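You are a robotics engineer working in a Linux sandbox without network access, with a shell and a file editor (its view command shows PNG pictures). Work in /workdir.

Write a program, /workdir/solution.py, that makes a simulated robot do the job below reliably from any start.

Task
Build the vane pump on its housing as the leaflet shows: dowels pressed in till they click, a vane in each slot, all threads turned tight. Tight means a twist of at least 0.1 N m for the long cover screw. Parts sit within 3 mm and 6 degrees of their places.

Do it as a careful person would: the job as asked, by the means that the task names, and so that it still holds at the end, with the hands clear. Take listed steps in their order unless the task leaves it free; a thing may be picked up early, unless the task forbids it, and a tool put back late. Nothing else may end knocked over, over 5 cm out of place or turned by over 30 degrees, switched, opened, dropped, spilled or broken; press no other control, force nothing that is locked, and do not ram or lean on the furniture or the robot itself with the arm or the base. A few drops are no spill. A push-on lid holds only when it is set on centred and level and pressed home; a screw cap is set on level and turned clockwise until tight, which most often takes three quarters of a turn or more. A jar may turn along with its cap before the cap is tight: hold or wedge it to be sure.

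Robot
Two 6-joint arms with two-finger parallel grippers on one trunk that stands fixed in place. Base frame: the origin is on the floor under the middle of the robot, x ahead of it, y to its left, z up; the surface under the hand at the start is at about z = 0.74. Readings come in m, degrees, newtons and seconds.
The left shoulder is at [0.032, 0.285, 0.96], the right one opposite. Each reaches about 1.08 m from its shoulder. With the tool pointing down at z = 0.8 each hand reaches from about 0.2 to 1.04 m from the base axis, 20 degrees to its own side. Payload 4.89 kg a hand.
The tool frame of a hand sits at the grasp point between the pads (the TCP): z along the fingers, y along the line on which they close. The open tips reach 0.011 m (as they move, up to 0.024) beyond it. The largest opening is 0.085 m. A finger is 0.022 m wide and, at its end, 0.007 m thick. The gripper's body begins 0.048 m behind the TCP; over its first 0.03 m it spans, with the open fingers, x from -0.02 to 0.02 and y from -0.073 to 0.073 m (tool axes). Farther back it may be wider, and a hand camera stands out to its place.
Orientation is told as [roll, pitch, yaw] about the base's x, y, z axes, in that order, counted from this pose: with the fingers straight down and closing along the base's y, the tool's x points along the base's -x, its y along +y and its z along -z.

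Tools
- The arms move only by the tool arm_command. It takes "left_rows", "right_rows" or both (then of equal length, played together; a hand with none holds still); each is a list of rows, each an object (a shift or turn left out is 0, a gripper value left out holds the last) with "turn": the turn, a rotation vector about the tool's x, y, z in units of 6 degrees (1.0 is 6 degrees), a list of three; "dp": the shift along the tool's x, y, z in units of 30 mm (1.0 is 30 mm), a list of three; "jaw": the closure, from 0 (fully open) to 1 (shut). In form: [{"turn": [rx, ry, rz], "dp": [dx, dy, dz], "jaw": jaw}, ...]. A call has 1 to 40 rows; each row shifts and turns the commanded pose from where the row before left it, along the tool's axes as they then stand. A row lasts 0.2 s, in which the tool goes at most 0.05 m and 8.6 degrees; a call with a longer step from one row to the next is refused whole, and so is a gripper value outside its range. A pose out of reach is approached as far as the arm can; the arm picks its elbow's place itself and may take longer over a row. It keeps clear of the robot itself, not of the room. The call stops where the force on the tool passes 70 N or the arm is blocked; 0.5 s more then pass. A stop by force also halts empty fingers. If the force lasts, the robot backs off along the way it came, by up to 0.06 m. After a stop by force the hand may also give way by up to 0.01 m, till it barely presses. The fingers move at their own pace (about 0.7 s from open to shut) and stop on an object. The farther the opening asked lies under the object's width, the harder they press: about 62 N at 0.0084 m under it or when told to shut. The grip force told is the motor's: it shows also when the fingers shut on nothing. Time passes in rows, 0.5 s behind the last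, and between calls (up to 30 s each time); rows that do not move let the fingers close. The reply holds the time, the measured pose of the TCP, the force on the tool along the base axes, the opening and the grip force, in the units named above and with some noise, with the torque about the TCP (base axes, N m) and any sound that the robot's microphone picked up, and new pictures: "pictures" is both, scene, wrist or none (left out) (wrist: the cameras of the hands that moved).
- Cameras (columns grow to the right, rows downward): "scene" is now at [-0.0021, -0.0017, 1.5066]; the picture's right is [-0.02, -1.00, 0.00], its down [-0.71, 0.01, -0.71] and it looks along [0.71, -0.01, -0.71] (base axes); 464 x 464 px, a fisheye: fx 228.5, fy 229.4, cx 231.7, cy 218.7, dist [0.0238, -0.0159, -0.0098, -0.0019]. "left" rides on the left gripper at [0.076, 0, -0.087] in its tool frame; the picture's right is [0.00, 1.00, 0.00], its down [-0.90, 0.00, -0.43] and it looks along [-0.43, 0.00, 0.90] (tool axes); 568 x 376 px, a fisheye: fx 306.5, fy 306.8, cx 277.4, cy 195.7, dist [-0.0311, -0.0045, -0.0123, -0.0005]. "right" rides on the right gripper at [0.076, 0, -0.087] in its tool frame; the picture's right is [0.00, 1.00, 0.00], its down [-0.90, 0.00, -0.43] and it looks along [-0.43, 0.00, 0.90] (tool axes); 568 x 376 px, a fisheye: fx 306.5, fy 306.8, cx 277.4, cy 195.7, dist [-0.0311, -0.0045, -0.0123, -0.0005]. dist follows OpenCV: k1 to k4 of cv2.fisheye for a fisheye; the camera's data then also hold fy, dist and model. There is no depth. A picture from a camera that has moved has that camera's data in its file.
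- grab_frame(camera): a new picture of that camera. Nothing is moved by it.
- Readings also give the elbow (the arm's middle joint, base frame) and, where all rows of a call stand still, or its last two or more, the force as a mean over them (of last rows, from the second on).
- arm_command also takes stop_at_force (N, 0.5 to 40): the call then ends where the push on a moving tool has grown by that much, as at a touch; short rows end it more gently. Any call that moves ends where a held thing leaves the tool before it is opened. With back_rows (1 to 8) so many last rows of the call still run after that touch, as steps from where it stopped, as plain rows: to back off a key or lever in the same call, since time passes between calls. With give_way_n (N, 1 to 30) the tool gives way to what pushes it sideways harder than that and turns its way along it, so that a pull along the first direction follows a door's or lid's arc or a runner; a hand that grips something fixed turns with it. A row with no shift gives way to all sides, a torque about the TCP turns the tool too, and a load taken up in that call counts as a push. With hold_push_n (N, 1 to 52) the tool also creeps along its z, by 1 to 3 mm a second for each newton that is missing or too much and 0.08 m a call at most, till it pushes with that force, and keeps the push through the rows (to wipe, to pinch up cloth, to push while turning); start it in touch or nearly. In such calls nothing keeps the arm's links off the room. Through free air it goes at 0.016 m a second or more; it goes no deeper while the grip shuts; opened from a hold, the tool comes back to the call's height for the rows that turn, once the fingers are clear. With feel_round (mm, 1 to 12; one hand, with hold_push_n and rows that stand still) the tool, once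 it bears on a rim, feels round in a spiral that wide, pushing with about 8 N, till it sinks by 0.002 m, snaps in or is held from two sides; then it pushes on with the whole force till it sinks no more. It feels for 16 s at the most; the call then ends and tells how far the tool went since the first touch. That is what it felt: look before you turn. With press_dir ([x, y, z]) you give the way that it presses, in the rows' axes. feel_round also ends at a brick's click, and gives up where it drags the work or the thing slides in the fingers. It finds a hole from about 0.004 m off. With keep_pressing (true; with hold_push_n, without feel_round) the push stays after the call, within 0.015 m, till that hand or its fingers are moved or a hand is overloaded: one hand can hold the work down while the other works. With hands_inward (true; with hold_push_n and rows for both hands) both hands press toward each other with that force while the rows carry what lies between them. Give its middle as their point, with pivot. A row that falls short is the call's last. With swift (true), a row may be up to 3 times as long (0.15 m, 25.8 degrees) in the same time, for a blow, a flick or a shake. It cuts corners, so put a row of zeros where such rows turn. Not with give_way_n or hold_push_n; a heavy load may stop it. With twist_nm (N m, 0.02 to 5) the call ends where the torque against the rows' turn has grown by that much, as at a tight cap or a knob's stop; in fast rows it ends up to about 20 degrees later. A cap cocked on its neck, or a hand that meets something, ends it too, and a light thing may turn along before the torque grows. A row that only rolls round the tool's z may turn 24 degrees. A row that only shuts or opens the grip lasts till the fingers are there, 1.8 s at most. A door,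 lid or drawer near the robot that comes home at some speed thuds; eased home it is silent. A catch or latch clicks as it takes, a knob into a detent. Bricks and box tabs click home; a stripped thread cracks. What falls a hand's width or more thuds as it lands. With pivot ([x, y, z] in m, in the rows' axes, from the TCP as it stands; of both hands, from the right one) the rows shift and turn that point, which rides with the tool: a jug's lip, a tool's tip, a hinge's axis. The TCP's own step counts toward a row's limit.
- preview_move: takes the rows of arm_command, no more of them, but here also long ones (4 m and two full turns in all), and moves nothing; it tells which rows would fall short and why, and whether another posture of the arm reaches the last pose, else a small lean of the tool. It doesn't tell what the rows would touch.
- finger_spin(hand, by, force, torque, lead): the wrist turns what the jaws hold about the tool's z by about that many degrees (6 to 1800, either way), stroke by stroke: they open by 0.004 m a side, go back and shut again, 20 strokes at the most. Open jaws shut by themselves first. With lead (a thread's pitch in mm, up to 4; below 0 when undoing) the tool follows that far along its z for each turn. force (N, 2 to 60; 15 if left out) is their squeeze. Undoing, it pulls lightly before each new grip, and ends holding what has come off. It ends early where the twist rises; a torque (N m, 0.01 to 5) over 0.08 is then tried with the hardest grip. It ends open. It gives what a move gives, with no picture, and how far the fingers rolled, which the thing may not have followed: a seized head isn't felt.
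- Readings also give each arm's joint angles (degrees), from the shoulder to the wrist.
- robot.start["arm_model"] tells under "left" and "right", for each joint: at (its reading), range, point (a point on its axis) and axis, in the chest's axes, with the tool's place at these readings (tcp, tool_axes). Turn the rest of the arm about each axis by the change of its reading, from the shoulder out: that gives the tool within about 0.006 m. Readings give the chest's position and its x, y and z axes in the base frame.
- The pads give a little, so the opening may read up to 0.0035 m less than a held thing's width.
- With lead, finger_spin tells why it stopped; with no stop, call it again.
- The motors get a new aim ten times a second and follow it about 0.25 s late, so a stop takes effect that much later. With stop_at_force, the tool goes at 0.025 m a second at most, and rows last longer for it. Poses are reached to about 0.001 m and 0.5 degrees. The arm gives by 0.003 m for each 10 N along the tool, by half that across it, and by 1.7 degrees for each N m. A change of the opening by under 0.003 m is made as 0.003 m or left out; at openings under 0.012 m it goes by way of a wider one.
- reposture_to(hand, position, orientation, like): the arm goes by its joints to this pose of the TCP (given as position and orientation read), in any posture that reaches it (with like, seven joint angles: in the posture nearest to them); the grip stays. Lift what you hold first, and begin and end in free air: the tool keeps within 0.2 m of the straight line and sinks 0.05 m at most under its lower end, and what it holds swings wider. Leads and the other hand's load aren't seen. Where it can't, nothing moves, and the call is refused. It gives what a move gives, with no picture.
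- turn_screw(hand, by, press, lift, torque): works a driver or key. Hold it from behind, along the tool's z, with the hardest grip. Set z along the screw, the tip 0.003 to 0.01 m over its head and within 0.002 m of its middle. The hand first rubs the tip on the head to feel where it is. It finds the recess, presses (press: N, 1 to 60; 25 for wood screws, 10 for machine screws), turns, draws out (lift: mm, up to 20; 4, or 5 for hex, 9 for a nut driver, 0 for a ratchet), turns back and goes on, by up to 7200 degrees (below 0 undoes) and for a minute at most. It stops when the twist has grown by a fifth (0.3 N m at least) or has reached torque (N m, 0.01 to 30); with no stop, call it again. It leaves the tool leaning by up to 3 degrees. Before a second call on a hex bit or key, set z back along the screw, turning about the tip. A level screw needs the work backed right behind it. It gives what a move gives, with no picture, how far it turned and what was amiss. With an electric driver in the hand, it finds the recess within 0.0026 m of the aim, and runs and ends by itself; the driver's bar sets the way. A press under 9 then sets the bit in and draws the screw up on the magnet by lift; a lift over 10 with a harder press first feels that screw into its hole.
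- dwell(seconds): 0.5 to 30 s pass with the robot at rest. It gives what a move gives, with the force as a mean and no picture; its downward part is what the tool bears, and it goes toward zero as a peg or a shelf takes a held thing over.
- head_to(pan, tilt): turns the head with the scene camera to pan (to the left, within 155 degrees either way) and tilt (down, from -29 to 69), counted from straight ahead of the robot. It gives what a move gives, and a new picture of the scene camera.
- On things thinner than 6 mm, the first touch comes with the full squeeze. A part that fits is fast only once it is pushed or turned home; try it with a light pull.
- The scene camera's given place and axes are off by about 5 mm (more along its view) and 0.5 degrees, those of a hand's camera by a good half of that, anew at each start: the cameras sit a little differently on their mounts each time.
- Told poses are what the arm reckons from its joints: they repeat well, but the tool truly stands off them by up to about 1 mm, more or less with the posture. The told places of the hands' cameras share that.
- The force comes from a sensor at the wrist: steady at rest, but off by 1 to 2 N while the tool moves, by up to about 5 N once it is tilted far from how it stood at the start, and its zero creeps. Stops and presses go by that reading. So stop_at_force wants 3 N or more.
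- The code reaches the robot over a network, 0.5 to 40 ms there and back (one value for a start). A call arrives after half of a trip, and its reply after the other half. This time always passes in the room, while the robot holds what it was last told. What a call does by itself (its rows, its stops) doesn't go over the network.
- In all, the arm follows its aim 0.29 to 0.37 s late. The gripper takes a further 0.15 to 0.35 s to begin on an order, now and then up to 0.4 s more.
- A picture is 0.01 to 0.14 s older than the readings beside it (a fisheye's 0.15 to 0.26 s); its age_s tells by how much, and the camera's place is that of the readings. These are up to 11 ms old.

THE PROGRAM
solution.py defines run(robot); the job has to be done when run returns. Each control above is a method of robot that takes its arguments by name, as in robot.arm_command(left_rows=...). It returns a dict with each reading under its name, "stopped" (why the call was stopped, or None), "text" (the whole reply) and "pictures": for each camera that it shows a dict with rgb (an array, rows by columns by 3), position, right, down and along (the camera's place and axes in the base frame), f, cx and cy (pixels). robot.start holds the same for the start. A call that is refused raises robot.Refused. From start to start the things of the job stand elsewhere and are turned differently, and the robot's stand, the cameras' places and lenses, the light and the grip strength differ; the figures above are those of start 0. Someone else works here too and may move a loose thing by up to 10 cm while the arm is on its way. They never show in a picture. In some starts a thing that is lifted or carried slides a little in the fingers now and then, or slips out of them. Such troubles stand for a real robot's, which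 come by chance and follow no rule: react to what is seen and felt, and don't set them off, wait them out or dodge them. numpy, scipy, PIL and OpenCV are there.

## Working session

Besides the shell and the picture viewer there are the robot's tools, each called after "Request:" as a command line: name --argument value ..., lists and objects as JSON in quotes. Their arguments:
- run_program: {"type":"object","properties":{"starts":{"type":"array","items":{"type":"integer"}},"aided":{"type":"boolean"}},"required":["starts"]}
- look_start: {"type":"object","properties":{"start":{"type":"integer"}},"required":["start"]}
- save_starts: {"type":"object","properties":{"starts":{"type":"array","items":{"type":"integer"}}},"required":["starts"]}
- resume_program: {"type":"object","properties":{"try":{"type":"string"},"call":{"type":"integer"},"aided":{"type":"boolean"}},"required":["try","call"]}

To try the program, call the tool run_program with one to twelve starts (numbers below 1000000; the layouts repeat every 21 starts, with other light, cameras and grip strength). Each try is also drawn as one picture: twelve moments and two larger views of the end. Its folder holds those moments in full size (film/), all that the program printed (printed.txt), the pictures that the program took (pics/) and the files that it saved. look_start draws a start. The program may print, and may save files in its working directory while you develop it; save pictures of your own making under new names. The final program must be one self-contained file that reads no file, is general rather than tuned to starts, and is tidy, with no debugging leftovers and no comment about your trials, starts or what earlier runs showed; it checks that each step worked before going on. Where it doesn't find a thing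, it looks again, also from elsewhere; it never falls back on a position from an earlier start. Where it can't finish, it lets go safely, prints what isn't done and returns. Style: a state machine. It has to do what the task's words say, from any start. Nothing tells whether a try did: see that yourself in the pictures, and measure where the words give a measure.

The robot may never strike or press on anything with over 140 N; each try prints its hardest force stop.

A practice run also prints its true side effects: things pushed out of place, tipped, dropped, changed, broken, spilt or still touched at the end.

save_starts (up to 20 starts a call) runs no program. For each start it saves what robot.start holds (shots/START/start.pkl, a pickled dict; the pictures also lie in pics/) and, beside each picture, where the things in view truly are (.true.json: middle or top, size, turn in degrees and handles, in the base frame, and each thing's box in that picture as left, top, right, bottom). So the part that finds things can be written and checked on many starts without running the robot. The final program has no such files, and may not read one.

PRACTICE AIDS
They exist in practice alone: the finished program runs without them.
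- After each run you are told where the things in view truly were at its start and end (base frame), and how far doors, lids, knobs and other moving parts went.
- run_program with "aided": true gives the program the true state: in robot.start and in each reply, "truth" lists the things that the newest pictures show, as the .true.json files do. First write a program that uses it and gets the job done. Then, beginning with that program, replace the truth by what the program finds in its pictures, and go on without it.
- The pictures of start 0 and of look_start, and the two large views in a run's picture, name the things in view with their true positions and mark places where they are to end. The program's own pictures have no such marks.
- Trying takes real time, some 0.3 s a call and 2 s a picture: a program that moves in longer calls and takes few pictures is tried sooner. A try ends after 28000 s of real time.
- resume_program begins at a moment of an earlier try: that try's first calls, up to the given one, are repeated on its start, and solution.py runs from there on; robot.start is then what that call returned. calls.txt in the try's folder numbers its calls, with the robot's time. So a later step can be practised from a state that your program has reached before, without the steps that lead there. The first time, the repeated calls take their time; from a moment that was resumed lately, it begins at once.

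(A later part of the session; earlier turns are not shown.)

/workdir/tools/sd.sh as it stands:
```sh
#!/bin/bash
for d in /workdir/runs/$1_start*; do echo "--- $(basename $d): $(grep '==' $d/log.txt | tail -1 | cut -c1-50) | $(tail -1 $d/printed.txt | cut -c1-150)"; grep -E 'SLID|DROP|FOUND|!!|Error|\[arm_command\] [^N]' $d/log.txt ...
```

Request:
run_program --starts '[3,5,6,8,11,15]' --aided true

```text
start 3: the program ran to its end; ended at 1900 s after 856 calls; force stops 0; side effects: none; picture: runs/055_start3/film.png
truly, at the start (base frame, m): vane pump housing middle [0.809, 0.035, 0.757], turned 125.0 degrees; lip seal middle [0.947, 0.083, 0.744], turned 124.0 degrees; bronze port plate middle [0.942, 0.229, 0.744], turned 95.0 degrees; cam ring middle [0.675, 0.291, 0.75], turned 22.0 degrees; slotted rotor middle [0.71, 0.17, 0.765], turned 32.0 degrees; carbon vane middle [0.84, -0.08, 0.754], turned 0.0 degrees; carbon vane middle [0.84, -0.12, 0.754], turned 0.0 degrees; carbon vane middle [0.84, -0.16, 0.754], turned 0.0 degrees; carbon vane middle [0.88, -0.12, 0.754], turned 0.0 degrees; carbon vane middle [0.88, -0.16, 0.754], turned 0.0 degrees; vane pump cover middle [0.685, -0.141, 0.752], turned -23.0 degrees; stepped dowel middle [0.87, 0.358, 0.776], turned -90.0 degrees; stepped dowel middle [0.87, 0.324, 0.776], turned -90.0 degrees; long cover screw middle [0.87, -0.23, 0.768], turned -90.0 degrees; long cover screw middle [0.87, -0.27, 0.768], turned -90.0 degrees; electric cross screwdriver middle [0.85, -0.371, 0.899], turned 0.0 degrees
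truly, at the end (base frame, m): vane pump housing middle [0.702, 0.014, 0.757], turned 89.0 degrees; bronze port plate middle [0.701, 0.014, 0.778], turned 89.0 degrees; cam ring middle [0.702, 0.014, 0.792], turned -91.0 degrees; slotted rotor middle [0.701, 0.014, 0.789], turned 28.0 degrees; carbon vane middle [0.689, 0.007, 0.792], turned 29.0 degrees; carbon vane middle [0.689, 0.022, 0.792], turned -32.0 degrees; carbon vane middle [0.702, 0.03, 0.792], turned -92.0 degrees; carbon vane middle [0.713, 0.007, 0.792], turned 148.0 degrees; carbon vane middle [0.715, 0.022, 0.792], turned 28.0 degrees; vane pump cover middle [0.702, 0.015, 0.814], turned -91.0 degrees; stepped dowel middle [0.685, -0.02, 0.787], turned -122.0 degrees; stepped dowel middle [0.718, 0.048, 0.787], turned -122.0 degrees; long cover screw middle [0.698, 0.051, 0.792], turned -100.0 degrees; long cover screw middle [0.705, -0.023, 0.792], turned -36.0 degrees; electric cross screwdriver middle [0.848, -0.372, 0.899], turned 0.0 degrees; way bar (green end pushed in: it drives in; red: o middle [0.849, -0.376, 0.848], slid to 0.005 (shut -0.005, open 0.005)
truly, parts that move: way bar (green end pushed in: it drives in; red: o slides from -5 (shut) to 5 (open) mm: 5 at the start, 5 to 5 on the way, 5 at the end; electric cross screwdriver shaft turns from 0 (shut) to 360 (open) degrees: 0 at the start, 0 to 0 on the way, 0 at the end
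move_housing: the housing has left the fingers
set_plate: the port plate has left the fingers
set_ring: the cam ring has left the fingers
set_cover: the cover has left the fingers
The pump is built.

start 5: the program ran to its end; ended at 1301 s after 667 calls; force stops 0; side effects: none; picture: runs/055_start5/film.png
truly, at the start (base frame, m): vane pump housing middle [0.985, 0.011, 0.757], turned -97.0 degrees; lip seal middle [1.085, 0.277, 0.744], turned -157.0 degrees; bronze port plate middle [0.805, 0.267, 0.744], turned -17.0 degrees; cam ring middle [0.852, 0.024, 0.75], turned -77.0 degrees; slotted rotor middle [0.755, 0.006, 0.765], turned 175.0 degrees; carbon vane middle [0.89, -0.18, 0.754], turned 0.0 degrees; carbon vane middle [0.89, -0.22, 0.754], turned 0.0 degrees; carbon vane middle [0.89, -0.26, 0.754], turned 0.0 degrees; carbon vane middle [0.93, -0.18, 0.754], turned 0.0 degrees; carbon vane middle [0.93, -0.22, 0.754], turned 0.0 degrees; carbon vane middle [0.93, -0.26, 0.754], turned 0.0 degrees; vane pump cover middle [0.772, -0.16, 0.752], turned 87.0 degrees; stepped dowel middle [0.92, 0.258, 0.776], turned -90.0 degrees; stepped dowel middle [0.92, 0.224, 0.776], turned -90.0 degrees; long cover screw middle [0.92, -0.33, 0.768], turned -90.0 degrees; long cover screw middle [0.92, -0.37, 0.768], turned -90.0 degrees
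truly, at the end (base frame, m): vane pump housing middle [0.719, -0.018, 0.757], turned -91.0 degrees; bronze port plate middle [0.719, -0.018, 0.778], turned -90.0 degrees; cam ring middle [0.719, -0.018, 0.792], turned 90.0 degrees; vane pump cover middle [0.719, -0.018, 0.814], turned 89.0 degrees; stepped dowel middle [0.703, -0.052, 0.787], turned -105.0 degrees; stepped dowel middle [0.735, 0.016, 0.787], turned -105.0 degrees; long cover screw middle [0.715, 0.019, 0.792], turned -99.0 degrees; long cover screw middle [0.723, -0.055, 0.792], turned -34.0 degrees; electric cross screwdriver middle [0.903, -0.469, 0.899], turned 0.0 degrees; way bar (green end pushed in: it drives in; red: o middle [0.902, -0.475, 0.848], slid to 0.005 (shut -0.005, open 0.005)
truly, parts that move: way bar (green end pushed in: it drives in; red: o slides from -5 (shut) to 5 (open) mm: 5 at the start, 5 to 5 on the way, 5 at the end; electric cross screwdriver shaft turns from 0 (shut) to 360 (open) degrees: 0 at the start, -4466.4 to 0 on the way, -4466.4 at the end
move_housing: the housing has left the fingers
set_dowel: the dowel has shifted in the fingers
set_plate: the port plate has left the fingers
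set_ring: the cam ring has left the fingers
set_cover: the cover has left the fingers
The pump is built.

start 6: the program ran to its end; ended at 1141 s after 572 calls; force stops 0; side effects: none; picture: runs/055_start6/film.png
truly, at the start (base frame, m): vane pump housing middle [0.847, -0.048, 0.757], turned 14.0 degrees; lip seal middle [0.719, -0.013, 0.744], turned -121.0 degrees; bronze port plate middle [0.896, 0.134, 0.744], turned 105.0 degrees; cam ring middle [0.743, 0.234, 0.75], turned -98.0 degrees; slotted rotor middle [0.814, 0.076, 0.765], turned 11.0 degrees; carbon vane middle [0.89, -0.13, 0.754], turned 0.0 degrees; carbon vane middle [0.89, -0.17, 0.754], turned 0.0 degrees; carbon vane middle [0.89, -0.21, 0.754], turned 0.0 degrees; carbon vane middle [0.93, -0.13, 0.754], turned 0.0 degrees; carbon vane middle [0.93, -0.17, 0.754], turned 0.0 degrees; carbon vane middle [0.93, -0.21, 0.754], turned 0.0 degrees; vane pump cover middle [0.822, -0.321, 0.752], turned -178.0 degrees; stepped dowel middle [0.92, 0.308, 0.776], turned -90.0 degrees; stepped dowel middle [0.92, 0.274, 0.776], turned -90.0 degrees; long cover screw middle [0.92, -0.28, 0.768], turned -90.0 degrees; long cover screw middle [0.92, -0.32, 0.768], turned -90.0 degrees
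truly, at the end (base frame, m): vane pump housing middle [0.71, -0.1, 0.757], turned 89.0 degrees; bronze port plate middle [0.71, -0.1, 0.778], turned -91.0 degrees; cam ring middle [0.71, -0.1, 0.792], turned -91.0 degrees; slotted rotor middle [0.71, -0.1, 0.788], turned 31.0 degrees; carbon vane middle [0.697, -0.108, 0.792], turned 30.0 degrees; carbon vane middle [0.723, -0.092, 0.792], turned -150.0 degrees; carbon vane middle [0.71, -0.086, 0.792], turned -89.0 degrees; vane pump cover middle [0.71, -0.1, 0.814], turned -91.0 degrees; stepped dowel middle [0.693, -0.134, 0.787], turned -137.0 degrees; stepped dowel middle [0.726, -0.066, 0.787], turned -122.0 degrees; long cover screw middle [0.706, -0.063, 0.792], turned -100.0 degrees; long cover screw middle [0.713, -0.137, 0.792], turned -53.0 degrees; electric cross screwdriver middle [0.899, -0.42, 0.899], turned 1.0 degrees; way bar (green end pushed in: it drives in; red: o middle [0.899, -0.425, 0.848], slid to 0.005 (shut -0.005, open 0.005)
truly, parts that move: way bar (green end pushed in: it drives in; red: o slides from -5 (shut) to 5 (open) mm: 5 at the start, 5 to 5 on the way, 5 at the end; electric cross screwdriver shaft turns from 0 (shut) to 360 (open) degrees: 0 at the start, -4395.2 to 0 on the way, -4395.2 at the end
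move_housing: the housing has left the fingers
set_plate: the port plate has left the fingers
set_ring: the cam ring has left the fingers
set_cover: the cover has left the fingers
The pump is built.

start 8: the program ran to its end; ended at 1811 s after 879 calls; force stops 0; side effects: none; picture: runs/055_start8/film.png
truly, at the start (base frame, m): vane pump housing middle [0.742, -0.148, 0.757], turned -7.0 degrees; lip seal middle [0.724, 0.215, 0.744], turned -97.0 degrees; bronze port plate middle [0.897, 0.125, 0.744], turned 113.0 degrees; cam ring middle [0.921, -0.04, 0.75], turned 58.0 degrees; slotted rotor middle [0.743, 0.15, 0.765], turned 85.0 degrees; carbon vane middle [0.84, -0.22, 0.754], turned 0.0 degrees; carbon vane middle [0.84, -0.26, 0.754], turned 0.0 degrees; carbon vane middle [0.88, -0.26, 0.754], turned 0.0 degrees; vane pump cover middle [0.947, -0.184, 0.752], turned 63.0 degrees; stepped dowel middle [0.87, 0.258, 0.776], turned -90.0 degrees; stepped dowel middle [0.87, 0.224, 0.776], turned -90.0 degrees; long cover screw middle [0.87, -0.33, 0.768], turned -90.0 degrees; long cover screw middle [0.87, -0.37, 0.768], turned -90.0 degrees; electric cross screwdriver middle [0.85, -0.471, 0.899], turned 0.0 degrees; way bar (green end pushed in: it drives in; red: o middle [0.85, -0.476, 0.848], slid to 0.005 (shut -0.005, open 0.005); electric cross screwdriver shaft middle [0.85, -0.47, 0.795], turned to 0.0 degrees (shut 0.0, open 360.0)
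truly, at the end (base frame, m): vane pump housing middle [0.698, -0.052, 0.757], turned 91.0 degrees; bronze port plate middle [0.807, -0.07, 0.744], turned 83.0 degrees; cam ring middle [0.7, -0.22, 0.75], turned 0.0 degrees; slotted rotor middle [0.743, 0.15, 0.765], turned 85.0 degrees; carbon vane middle [0.84, -0.18, 0.754], turned 0.0 degrees; carbon vane middle [0.84, -0.22, 0.754], turned 0.0 degrees; carbon vane middle [0.84, -0.26, 0.754], turned 0.0 degrees; carbon vane middle [0.88, -0.18, 0.754], turned 0.0 degrees; carbon vane middle [0.88, -0.22, 0.754], turned 0.0 degrees; carbon vane middle [0.88, -0.26, 0.754], turned 0.0 degrees; vane pump cover middle [0.698, -0.052, 0.786], turned 91.0 degrees; stepped dowel middle [0.713, -0.017, 0.787], turned -104.0 degrees; stepped dowel middle [0.682, -0.086, 0.787], turned -102.0 degrees; long cover screw middle [0.87, -0.33, 0.768], turned -90.0 degrees; long cover screw middle [0.87, -0.37, 0.768], turned -90.0 degrees; electric cross screwdriver middle [0.85, -0.471, 0.899], turned 0.0 degrees
truly, parts that move: way bar (green end pushed in: it drives in; red: o slides from -5 (shut) to 5 (open) mm: 5 at the start, 5 to 5 on the way, 5 at the end; electric cross screwdriver shaft turns from 0 (shut) to 360 (open) degrees: 0 at the start, 0 to 0 on the way, 0 at the end
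set_plate: the port plate has left the fingers
set_plate: the port plate is not where it was
set_ring: the cam ring has left the fingers
set_ring: the cam ring does not go in
set_ring: the cam ring does not go in
set_ring: the cam ring does not go in
set_ring: the cam ring does not go in
set_ring: the cam ring does not go in
set_ring: the cam ring does not go in
Not done: 1 x cam ring not built in; 1 x rotor not built in; 6 x vane not built in; 1 x cover not built in; 2 x screw not built in

start 11: the program ran to its end; ended at 1693 s after 981 calls; force stops 0; side effects: none; picture: runs/055_start11/film.png
truly, at the start (base frame, m): vane pump housing middle [0.731, -0.108, 0.757], turned -117.0 degrees; lip seal middle [0.792, 0.333, 0.744], turned -141.0 degrees; bronze port plate middle [1.009, 0.376, 0.744], turned 129.0 degrees; cam ring middle [0.857, 0.079, 0.75], turned 14.0 degrees; slotted rotor middle [0.673, 0.081, 0.765], turned 91.0 degrees; carbon vane middle [0.84, -0.18, 0.754], turned 0.0 degrees; carbon vane middle [0.84, -0.22, 0.754], turned 0.0 degrees; carbon vane middle [0.84, -0.26, 0.754], turned 0.0 degrees; carbon vane middle [0.88, -0.22, 0.754], turned 0.0 degrees; carbon vane middle [0.88, -0.26, 0.754], turned 0.0 degrees; vane pump cover middle [0.697, -0.27, 0.752], turned -5.0 degrees; stepped dowel middle [0.87, 0.258, 0.776], turned -90.0 degrees; stepped dowel middle [0.87, 0.224, 0.776], turned -90.0 degrees; long cover screw middle [0.87, -0.33, 0.768], turned -90.0 degrees; long cover screw middle [0.87, -0.37, 0.768], turned -90.0 degrees; electric cross screwdriver middle [0.85, -0.471, 0.899], turned 0.0 degrees
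truly, at the end (base frame, m): vane pump housing middle [0.693, -0.06, 0.757], turned -92.0 degrees; lip seal middle [0.693, -0.06, 0.77], turned -173.0 degrees; bronze port plate middle [0.693, -0.06, 0.778], turned 88.0 degrees; cam ring middle [0.693, -0.06, 0.792], turned -92.0 degrees; slotted rotor middle [0.693, -0.06, 0.788], turned 88.0 degrees; carbon vane middle [0.68, -0.067, 0.792], turned 28.0 degrees; carbon vane middle [0.681, -0.052, 0.792], turned -32.0 degrees; carbon vane middle [0.692, -0.074, 0.792], turned 87.0 degrees; carbon vane middle [0.693, -0.045, 0.792], turned -92.0 degrees; carbon vane middle [0.705, -0.067, 0.792], turned 148.0 degrees; carbon vane middle [0.706, -0.052, 0.792], turned 28.0 degrees; vane pump cover middle [0.693, -0.06, 0.814], turned 88.0 degrees; stepped dowel middle [0.676, -0.093, 0.787], turned -107.0 degrees; stepped dowel middle [0.71, -0.027, 0.787], turned -106.0 degrees; electric cross screwdriver middle [0.85, -0.471, 0.899], turned 0.0 degrees; way bar (green end pushed in: it drives in; red: o middle [0.85, -0.476, 0.848], slid to 0.005 (shut -0.005, open 0.005)
truly, parts that move: way bar (green end pushed in: it drives in; red: o slides from -5 (shut) to 5 (open) mm: 5 at the start, 5 to 5 on the way, 5 at the end; electric cross screwdriver shaft turns from 0 (shut) to 360 (open) degrees: 0 at the start, 0 to 0 on the way, 0 at the end
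move_housing: the housing has left the fingers
set_plate: the port plate has left the fingers
set_ring: the cam ring has left the fingers
set_cover: the cover has left the fingers
set_screw: the screw does not go in
recover: the screw does not go in
recover: the screw does not go in
recover: the screw does not go in
recover: the screw does not go in
recover: the screw does not go in
recover: the screw does not go in
Not done: 2 x screw not built in

start 15: the program ran to its end; ended at 1116 s after 623 calls; force stops 0; side effects: none; picture: runs/055_start15/film.png
truly, at the start (base frame, m): vane pump housing middle [0.921, -0.104, 0.757], turned 18.0 degrees; lip seal middle [0.732, -0.165, 0.744], turned 106.0 degrees; bronze port plate middle [0.773, 0.049, 0.744], turned 25.0 degrees; cam ring middle [0.764, 0.21, 0.75], turned -27.0 degrees; slotted rotor middle [0.926, 0.03, 0.765], turned 84.0 degrees; carbon vane middle [0.84, -0.18, 0.754], turned 0.0 degrees; carbon vane middle [0.84, -0.22, 0.754], turned 0.0 degrees; carbon vane middle [0.84, -0.26, 0.754], turned 0.0 degrees; carbon vane middle [0.88, -0.18, 0.754], turned 0.0 degrees; carbon vane middle [0.88, -0.22, 0.754], turned 0.0 degrees; carbon vane middle [0.88, -0.26, 0.754], turned 0.0 degrees; vane pump cover middle [0.991, -0.338, 0.752], turned -66.0 degrees; stepped dowel middle [0.87, 0.258, 0.776], turned -90.0 degrees; stepped dowel middle [0.87, 0.224, 0.776], turned -90.0 degrees; long cover screw middle [0.87, -0.33, 0.768], turned -90.0 degrees; long cover screw middle [0.87, -0.37, 0.768], turned -90.0 degrees
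truly, at the end (base frame, m): vane pump housing middle [0.673, -0.049, 0.757], turned 89.0 degrees; bronze port plate middle [0.673, -0.05, 0.778], turned 89.0 degrees; cam ring middle [0.673, -0.05, 0.792], turned -91.0 degrees; slotted rotor middle [0.673, -0.049, 0.788], turned 90.0 degrees; vane pump cover middle [0.973, -0.425, 0.752], turned -65.0 degrees; stepped dowel middle [0.689, -0.016, 0.787], turned -106.0 degrees; long cover screw middle [0.87, -0.33, 0.768], turned -90.0 degrees; electric cross screwdriver middle [0.85, -0.471, 0.899], turned 0.0 degrees
truly, parts that move: way bar (green end pushed in: it drives in; red: o slides from -5 (shut) to 5 (open) mm: 5 at the start, 5 to 5 on the way, 5 at the end; electric cross screwdriver shaft turns from 0 (shut) to 360 (open) degrees: 0 at the start, 0 to 0 on the way, 0 at the end
move_housing: the housing has left the fingers
set_plate: the port plate has left the fingers
set_ring: the cam ring has left the fingers
set_cover: the cover is not where it was
set_cover: the right arm has no clear way
set_cover: the right arm has no clear way
set_cover: the right arm has no clear way
set_cover: the right arm has no clear way
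set_cover: the right arm has no clear way
set_cover: the right arm has no clear way
Not done: 1 x cover not built in; 2 x screw not built in
```

```bash
cd /workdir; for s in 3 5 6 8 11 15; do echo "--- $s"; grep -E 'DROP|FOUND|!!|drag |turn to|Error|MOVED' runs/055_start$s/log.txt | grep -v 'has left the f' | sed -E 's/ #-?[0-9]+ +/ /; s/toppled //; s/host None //; s/([0-9])\.[0-9]+/\1/g' | cut -c1-125 | head -19; done
```

```text
--- 3
  81 -- DROP housing row 1 of 9
  94 FOUND housing 0 [782  29 757. ] yaw 115 truth [([782, 30, 757], 115, 0)]
 215 -- DROP port plate row 5 of 13
 228 FOUND port plate 0 [790  60 744. ] yaw 93 truth [([791, 62, 744], 93, 0)]
 256 -- DROP cam ring row 7 of 20
 269 FOUND cam ring 130 [755   7 768] yaw 89 truth [([756, 9, 769], 89, 131)]
 269 drag left by [60. 70.  0.] pitch 20 turn 45
 306 FOUND cam ring 170 [761  18 754] yaw 88 truth [([762, 19, 754], 88, 172)]
 306 drag left by [60. 50.  0.] pitch 20 turn 45
 322 FOUND cam ring 177 [819  54.  750. ] yaw 85 truth [([820, 55, 750], 85, 180)]
 322 turn to 90 by 57 right take (819 47 763 y83 l44) put (840 186 791 y-90 l47)
 336 turn to 0 by 57 left take (840 215 795 y90 l44) put (690 280 765 y0 l46)
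 540 -- DROP cover row 7 of 13
 554 FOUND cover 9 [744 -70 756. ] yaw 60 truth [([745, -71, 756], -120, 9)]
 554 drag right by [  10. -100.    0.] pitch 20 turn 45
 591 FOUND cover 8 [745 -71 756] yaw 59 truth [([745, -72, 756], -120, 9)]
 591 drag right by [ 10. -90.   0.] pitch 20 turn 45
 607 FOUND cover 8 [745 -72 755] yaw 59 truth [([746, -72, 756], -121, 9)]
 607 drag right by [  10. -100.    0.] pitch 20 turn 45
--- 5
  84 drag left by [-20.  90.   0.] pitch 28 turn 45
  91 ?? MOVED housing by [  9. -23.   0.] at [0, 0, 0] yaw -93 tilt 0
  91 drag left by [-10.  20.   0.] pitch 20 turn 45
  98 ?? MOVED housing by [ 7. -7.  0.] at [0, 0, 0] yaw -92 tilt 0
 105 -- DROP housing row 2 of 14
 118 FOUND housing 0 [917 112 757. ] yaw 90 truth [([918, 112, 757], -90, 0)]
 218 !! set_dowel: the dowel has shifted in the fingers
 293 -- DROP port plate row 0 of 14
 306 FOUND port plate 0 [796 230 744. ] yaw 154 truth [([797, 230, 744], -26, 0)]
 336 -- DROP cam ring row 6 of 9
 350 FOUND cam ring 0 [ 657 -185  750. ] yaw 167 truth [([657, -186, 750], -13, 0)]
 547 -- DROP cover row 7 of 10
 561 FOUND cover 0 [940  53 752. ] yaw 135 truth [([940, 53, 752], 135, 0)]
--- 6
  72 -- DROP housing row 3 of 14
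  85 FOUND housing 0 [808 -62.  757. ] yaw 37 truth [([808, -62, 757], 36, 0)]
 193 -- DROP port plate row 7 of 13
 207 FOUND port plate 179 [823 -70 744] yaw 110 truth [([896, 134, 788], 105, 0)]
 207 turn to 90 by 57 right take (825 -75 763 y-70 l44) put (860 160 791 y90 l45)
 217 turn to 0 by 57 left take (860 198 792 y90 l44) put (793 360 762 y0 l46)
 258 -- DROP cam ring row 0 of 28
 271 FOUND cam ring 0 [742.  223 750. ] yaw 85 truth [([742, 223, 750], -95, 0)]
 454 -- DROP cover row 3 of 16
 467 FOUND cover 0 [ 794 -244  752. ] yaw 24 truth [([794, -244, 752], -156, 0)]
--- 8
 188 -- DROP port plate row 5 of 12
 202 FOUND port plate 7 [765 -38 748] yaw 95 truth [([766, -38, 748], 95, 7)]
 202 drag right by [ 40. -40.   0.] pitch 20 turn 45
 239 FOUND port plate 0 [ 947 -184  744. ] yaw 63 truth [([807, -70, 744], 83, 0)]
 241 ?? MOVED port plate by [-140.  114.    0.] at [0, -0, 0] yaw 83 tilt 0
 241 ?? MOVED cover by [ 141. -114.    0.] at [0, -0, 0] yaw 63 tilt 0
 243 !! set_plate: the port plate is not where it was
 261 FOUND port plate 0 [ 947.  -184  744. ] yaw 63 truth [([807, -70, 744], 83, 0)]
 271 ?? MOVED cover by [-106.   66.  167.] at [0, -0, 0] yaw 91 tilt 0
 273 ?? MOVED cover by [-106.   19.   80.] at [0, -0, 0] yaw 91 tilt 0
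 276 ?? MOVED cover by [-106.   20.   34.] at [0, -0, 0] yaw 91 tilt 0
 288 -- DROP cam ring row 2 of 10
 301 FOUND cam ring 7 [819 -16 757] yaw 57 truth [([819, -16, 757], 57, 8)]
 301 turn to 0 by 57 right take (819 -15 770 y57 l4) put (719 -220 763 y0 l3)
 323 FOUND cover 0 [806 -70 752. ] yaw 83 truth [([700, -50, 786], 91, 0)]
 392 !! set_ring: the cam ring does not go in
 486 !! set_ring: the cam ring does not go in
 489 ?? MOVED cover by [-108.   20.   34.] at [0, -0, 0] yaw 90 tilt 0
 577 !! set_ring: the cam ring does not go in
--- 11
  73 -- DROP housing row 5 of 7
  86 FOUND housing 0 [692 -60 757. ] yaw 88 truth [([693, -60, 757], -92, 0)]
 190 -- DROP port plate row 7 of 18
 203 FOUND port plate 16 [836 129 757] yaw 107 truth [([837, 129, 757], 107, 17)]
 203 turn to 0 by 57 left take (833 139 773 y-72 l8) put (734 260 762 y-0 l8)
 239 -- DROP cam ring row 2 of 19
 252 FOUND cam ring 0 [822  31 750. ] yaw 170 truth [([823, 32, 750], -10, 0)]
 450 -- DROP cover row 6 of 17
 463 FOUND cover 179 [ 762 -221  752. ] yaw 24 truth [([697, -271, 797], -5, 0)]
 463 turn to 90 by 57 right take (753 -225 768 y24 l45) put (756 -360 795 y-0 l45)
 473 turn to 0 by 57 right take (729 -360 792 y-0 l44) put (726 -200 762 y-0 l46)
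 576 !! set_screw: the screw does not go in
 631 !! recover: the screw does not go in
 683 !! recover: the screw does not go in
 744 !! recover: the screw does not go in
 802 !! recover: the screw does not go in
 860 !! recover: the screw does not go in
 918 !! recover: the screw does not go in
--- 15
  78 -- DROP housing row 2 of 19
  91 FOUND housing 0 [ 917 -104  757. ] yaw 22 truth [([918, -104, 757], 22, 0)]
 201 -- DROP port plate row 0 of 13
 215 FOUND port plate 0 [761  43 744. ] yaw 27 truth [([761, 44, 744], 27, 0)]
 244 -- DROP cam ring row 6 of 12
 258 FOUND cam ring 0 [693 -38 792] yaw 103 truth [([693, -38, 792], -77, 0)]
 258 turn to 0 by 57 left take (693 -38 812 y-76 l0) put (720 120 769 y-0 l0)
 268 ?? MOVED dowel by [-0. -1.  0.] at [0, -0, 0] yaw -106 tilt 4
 460 ?? MOVED cover by [-17. -87.   0.] at [0, -0, 0] yaw -65 tilt 0
 460 !! set_cover: the cover is not where it was
 487 drag right by [-10.  20.   0.] pitch 44 turn 0
 488 !! set_cover: the right arm has no clear way
 514 drag right by [-10.  20.   0.] pitch 44 turn 0
 515 !! set_cover: the right arm has no clear way
 541 drag right by [-10.  20.   0.] pitch 44 turn 0
 542 !! set_cover: the right arm has no clear way
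 568 drag right by [-10.  20.   0.] pitch 44 turn 0
 569 !! set_cover: the right arm has no clear way
 595 drag right by [-10.  20.   0.] pitch 44 turn 0
```

```bash
cd /workdir; ls; wc -l src/*; ls runs | tail -30
```

```text
build.py
dev
pics
runs
shots
solution.py
src
src_old1
src_old2
src_old3
src_old4
start0
tools
view
   131 src/a_geometry.py
   212 src/b_shapes.py
   237 src/c_vision.py
   231 src/d_hand.py
   182 src/e_bench.py
   231 src/f_finding.py
   498 src/g_handling.py
   505 src/h_job.py
  2227 total
049_start28
049_start31
049_start32
049_start35
049_start36
049_start38
050_start36
051_start20
051_start41
052_start20
053_start42
053_start43
053_start44
053_start45
053_start46
053_start47
053_start48
053_start49
054_start11
054_start13
054_start2
054_start3
054_start6
054_start8
055_start11
055_start15
055_start3
055_start5
055_start6
055_start8
```

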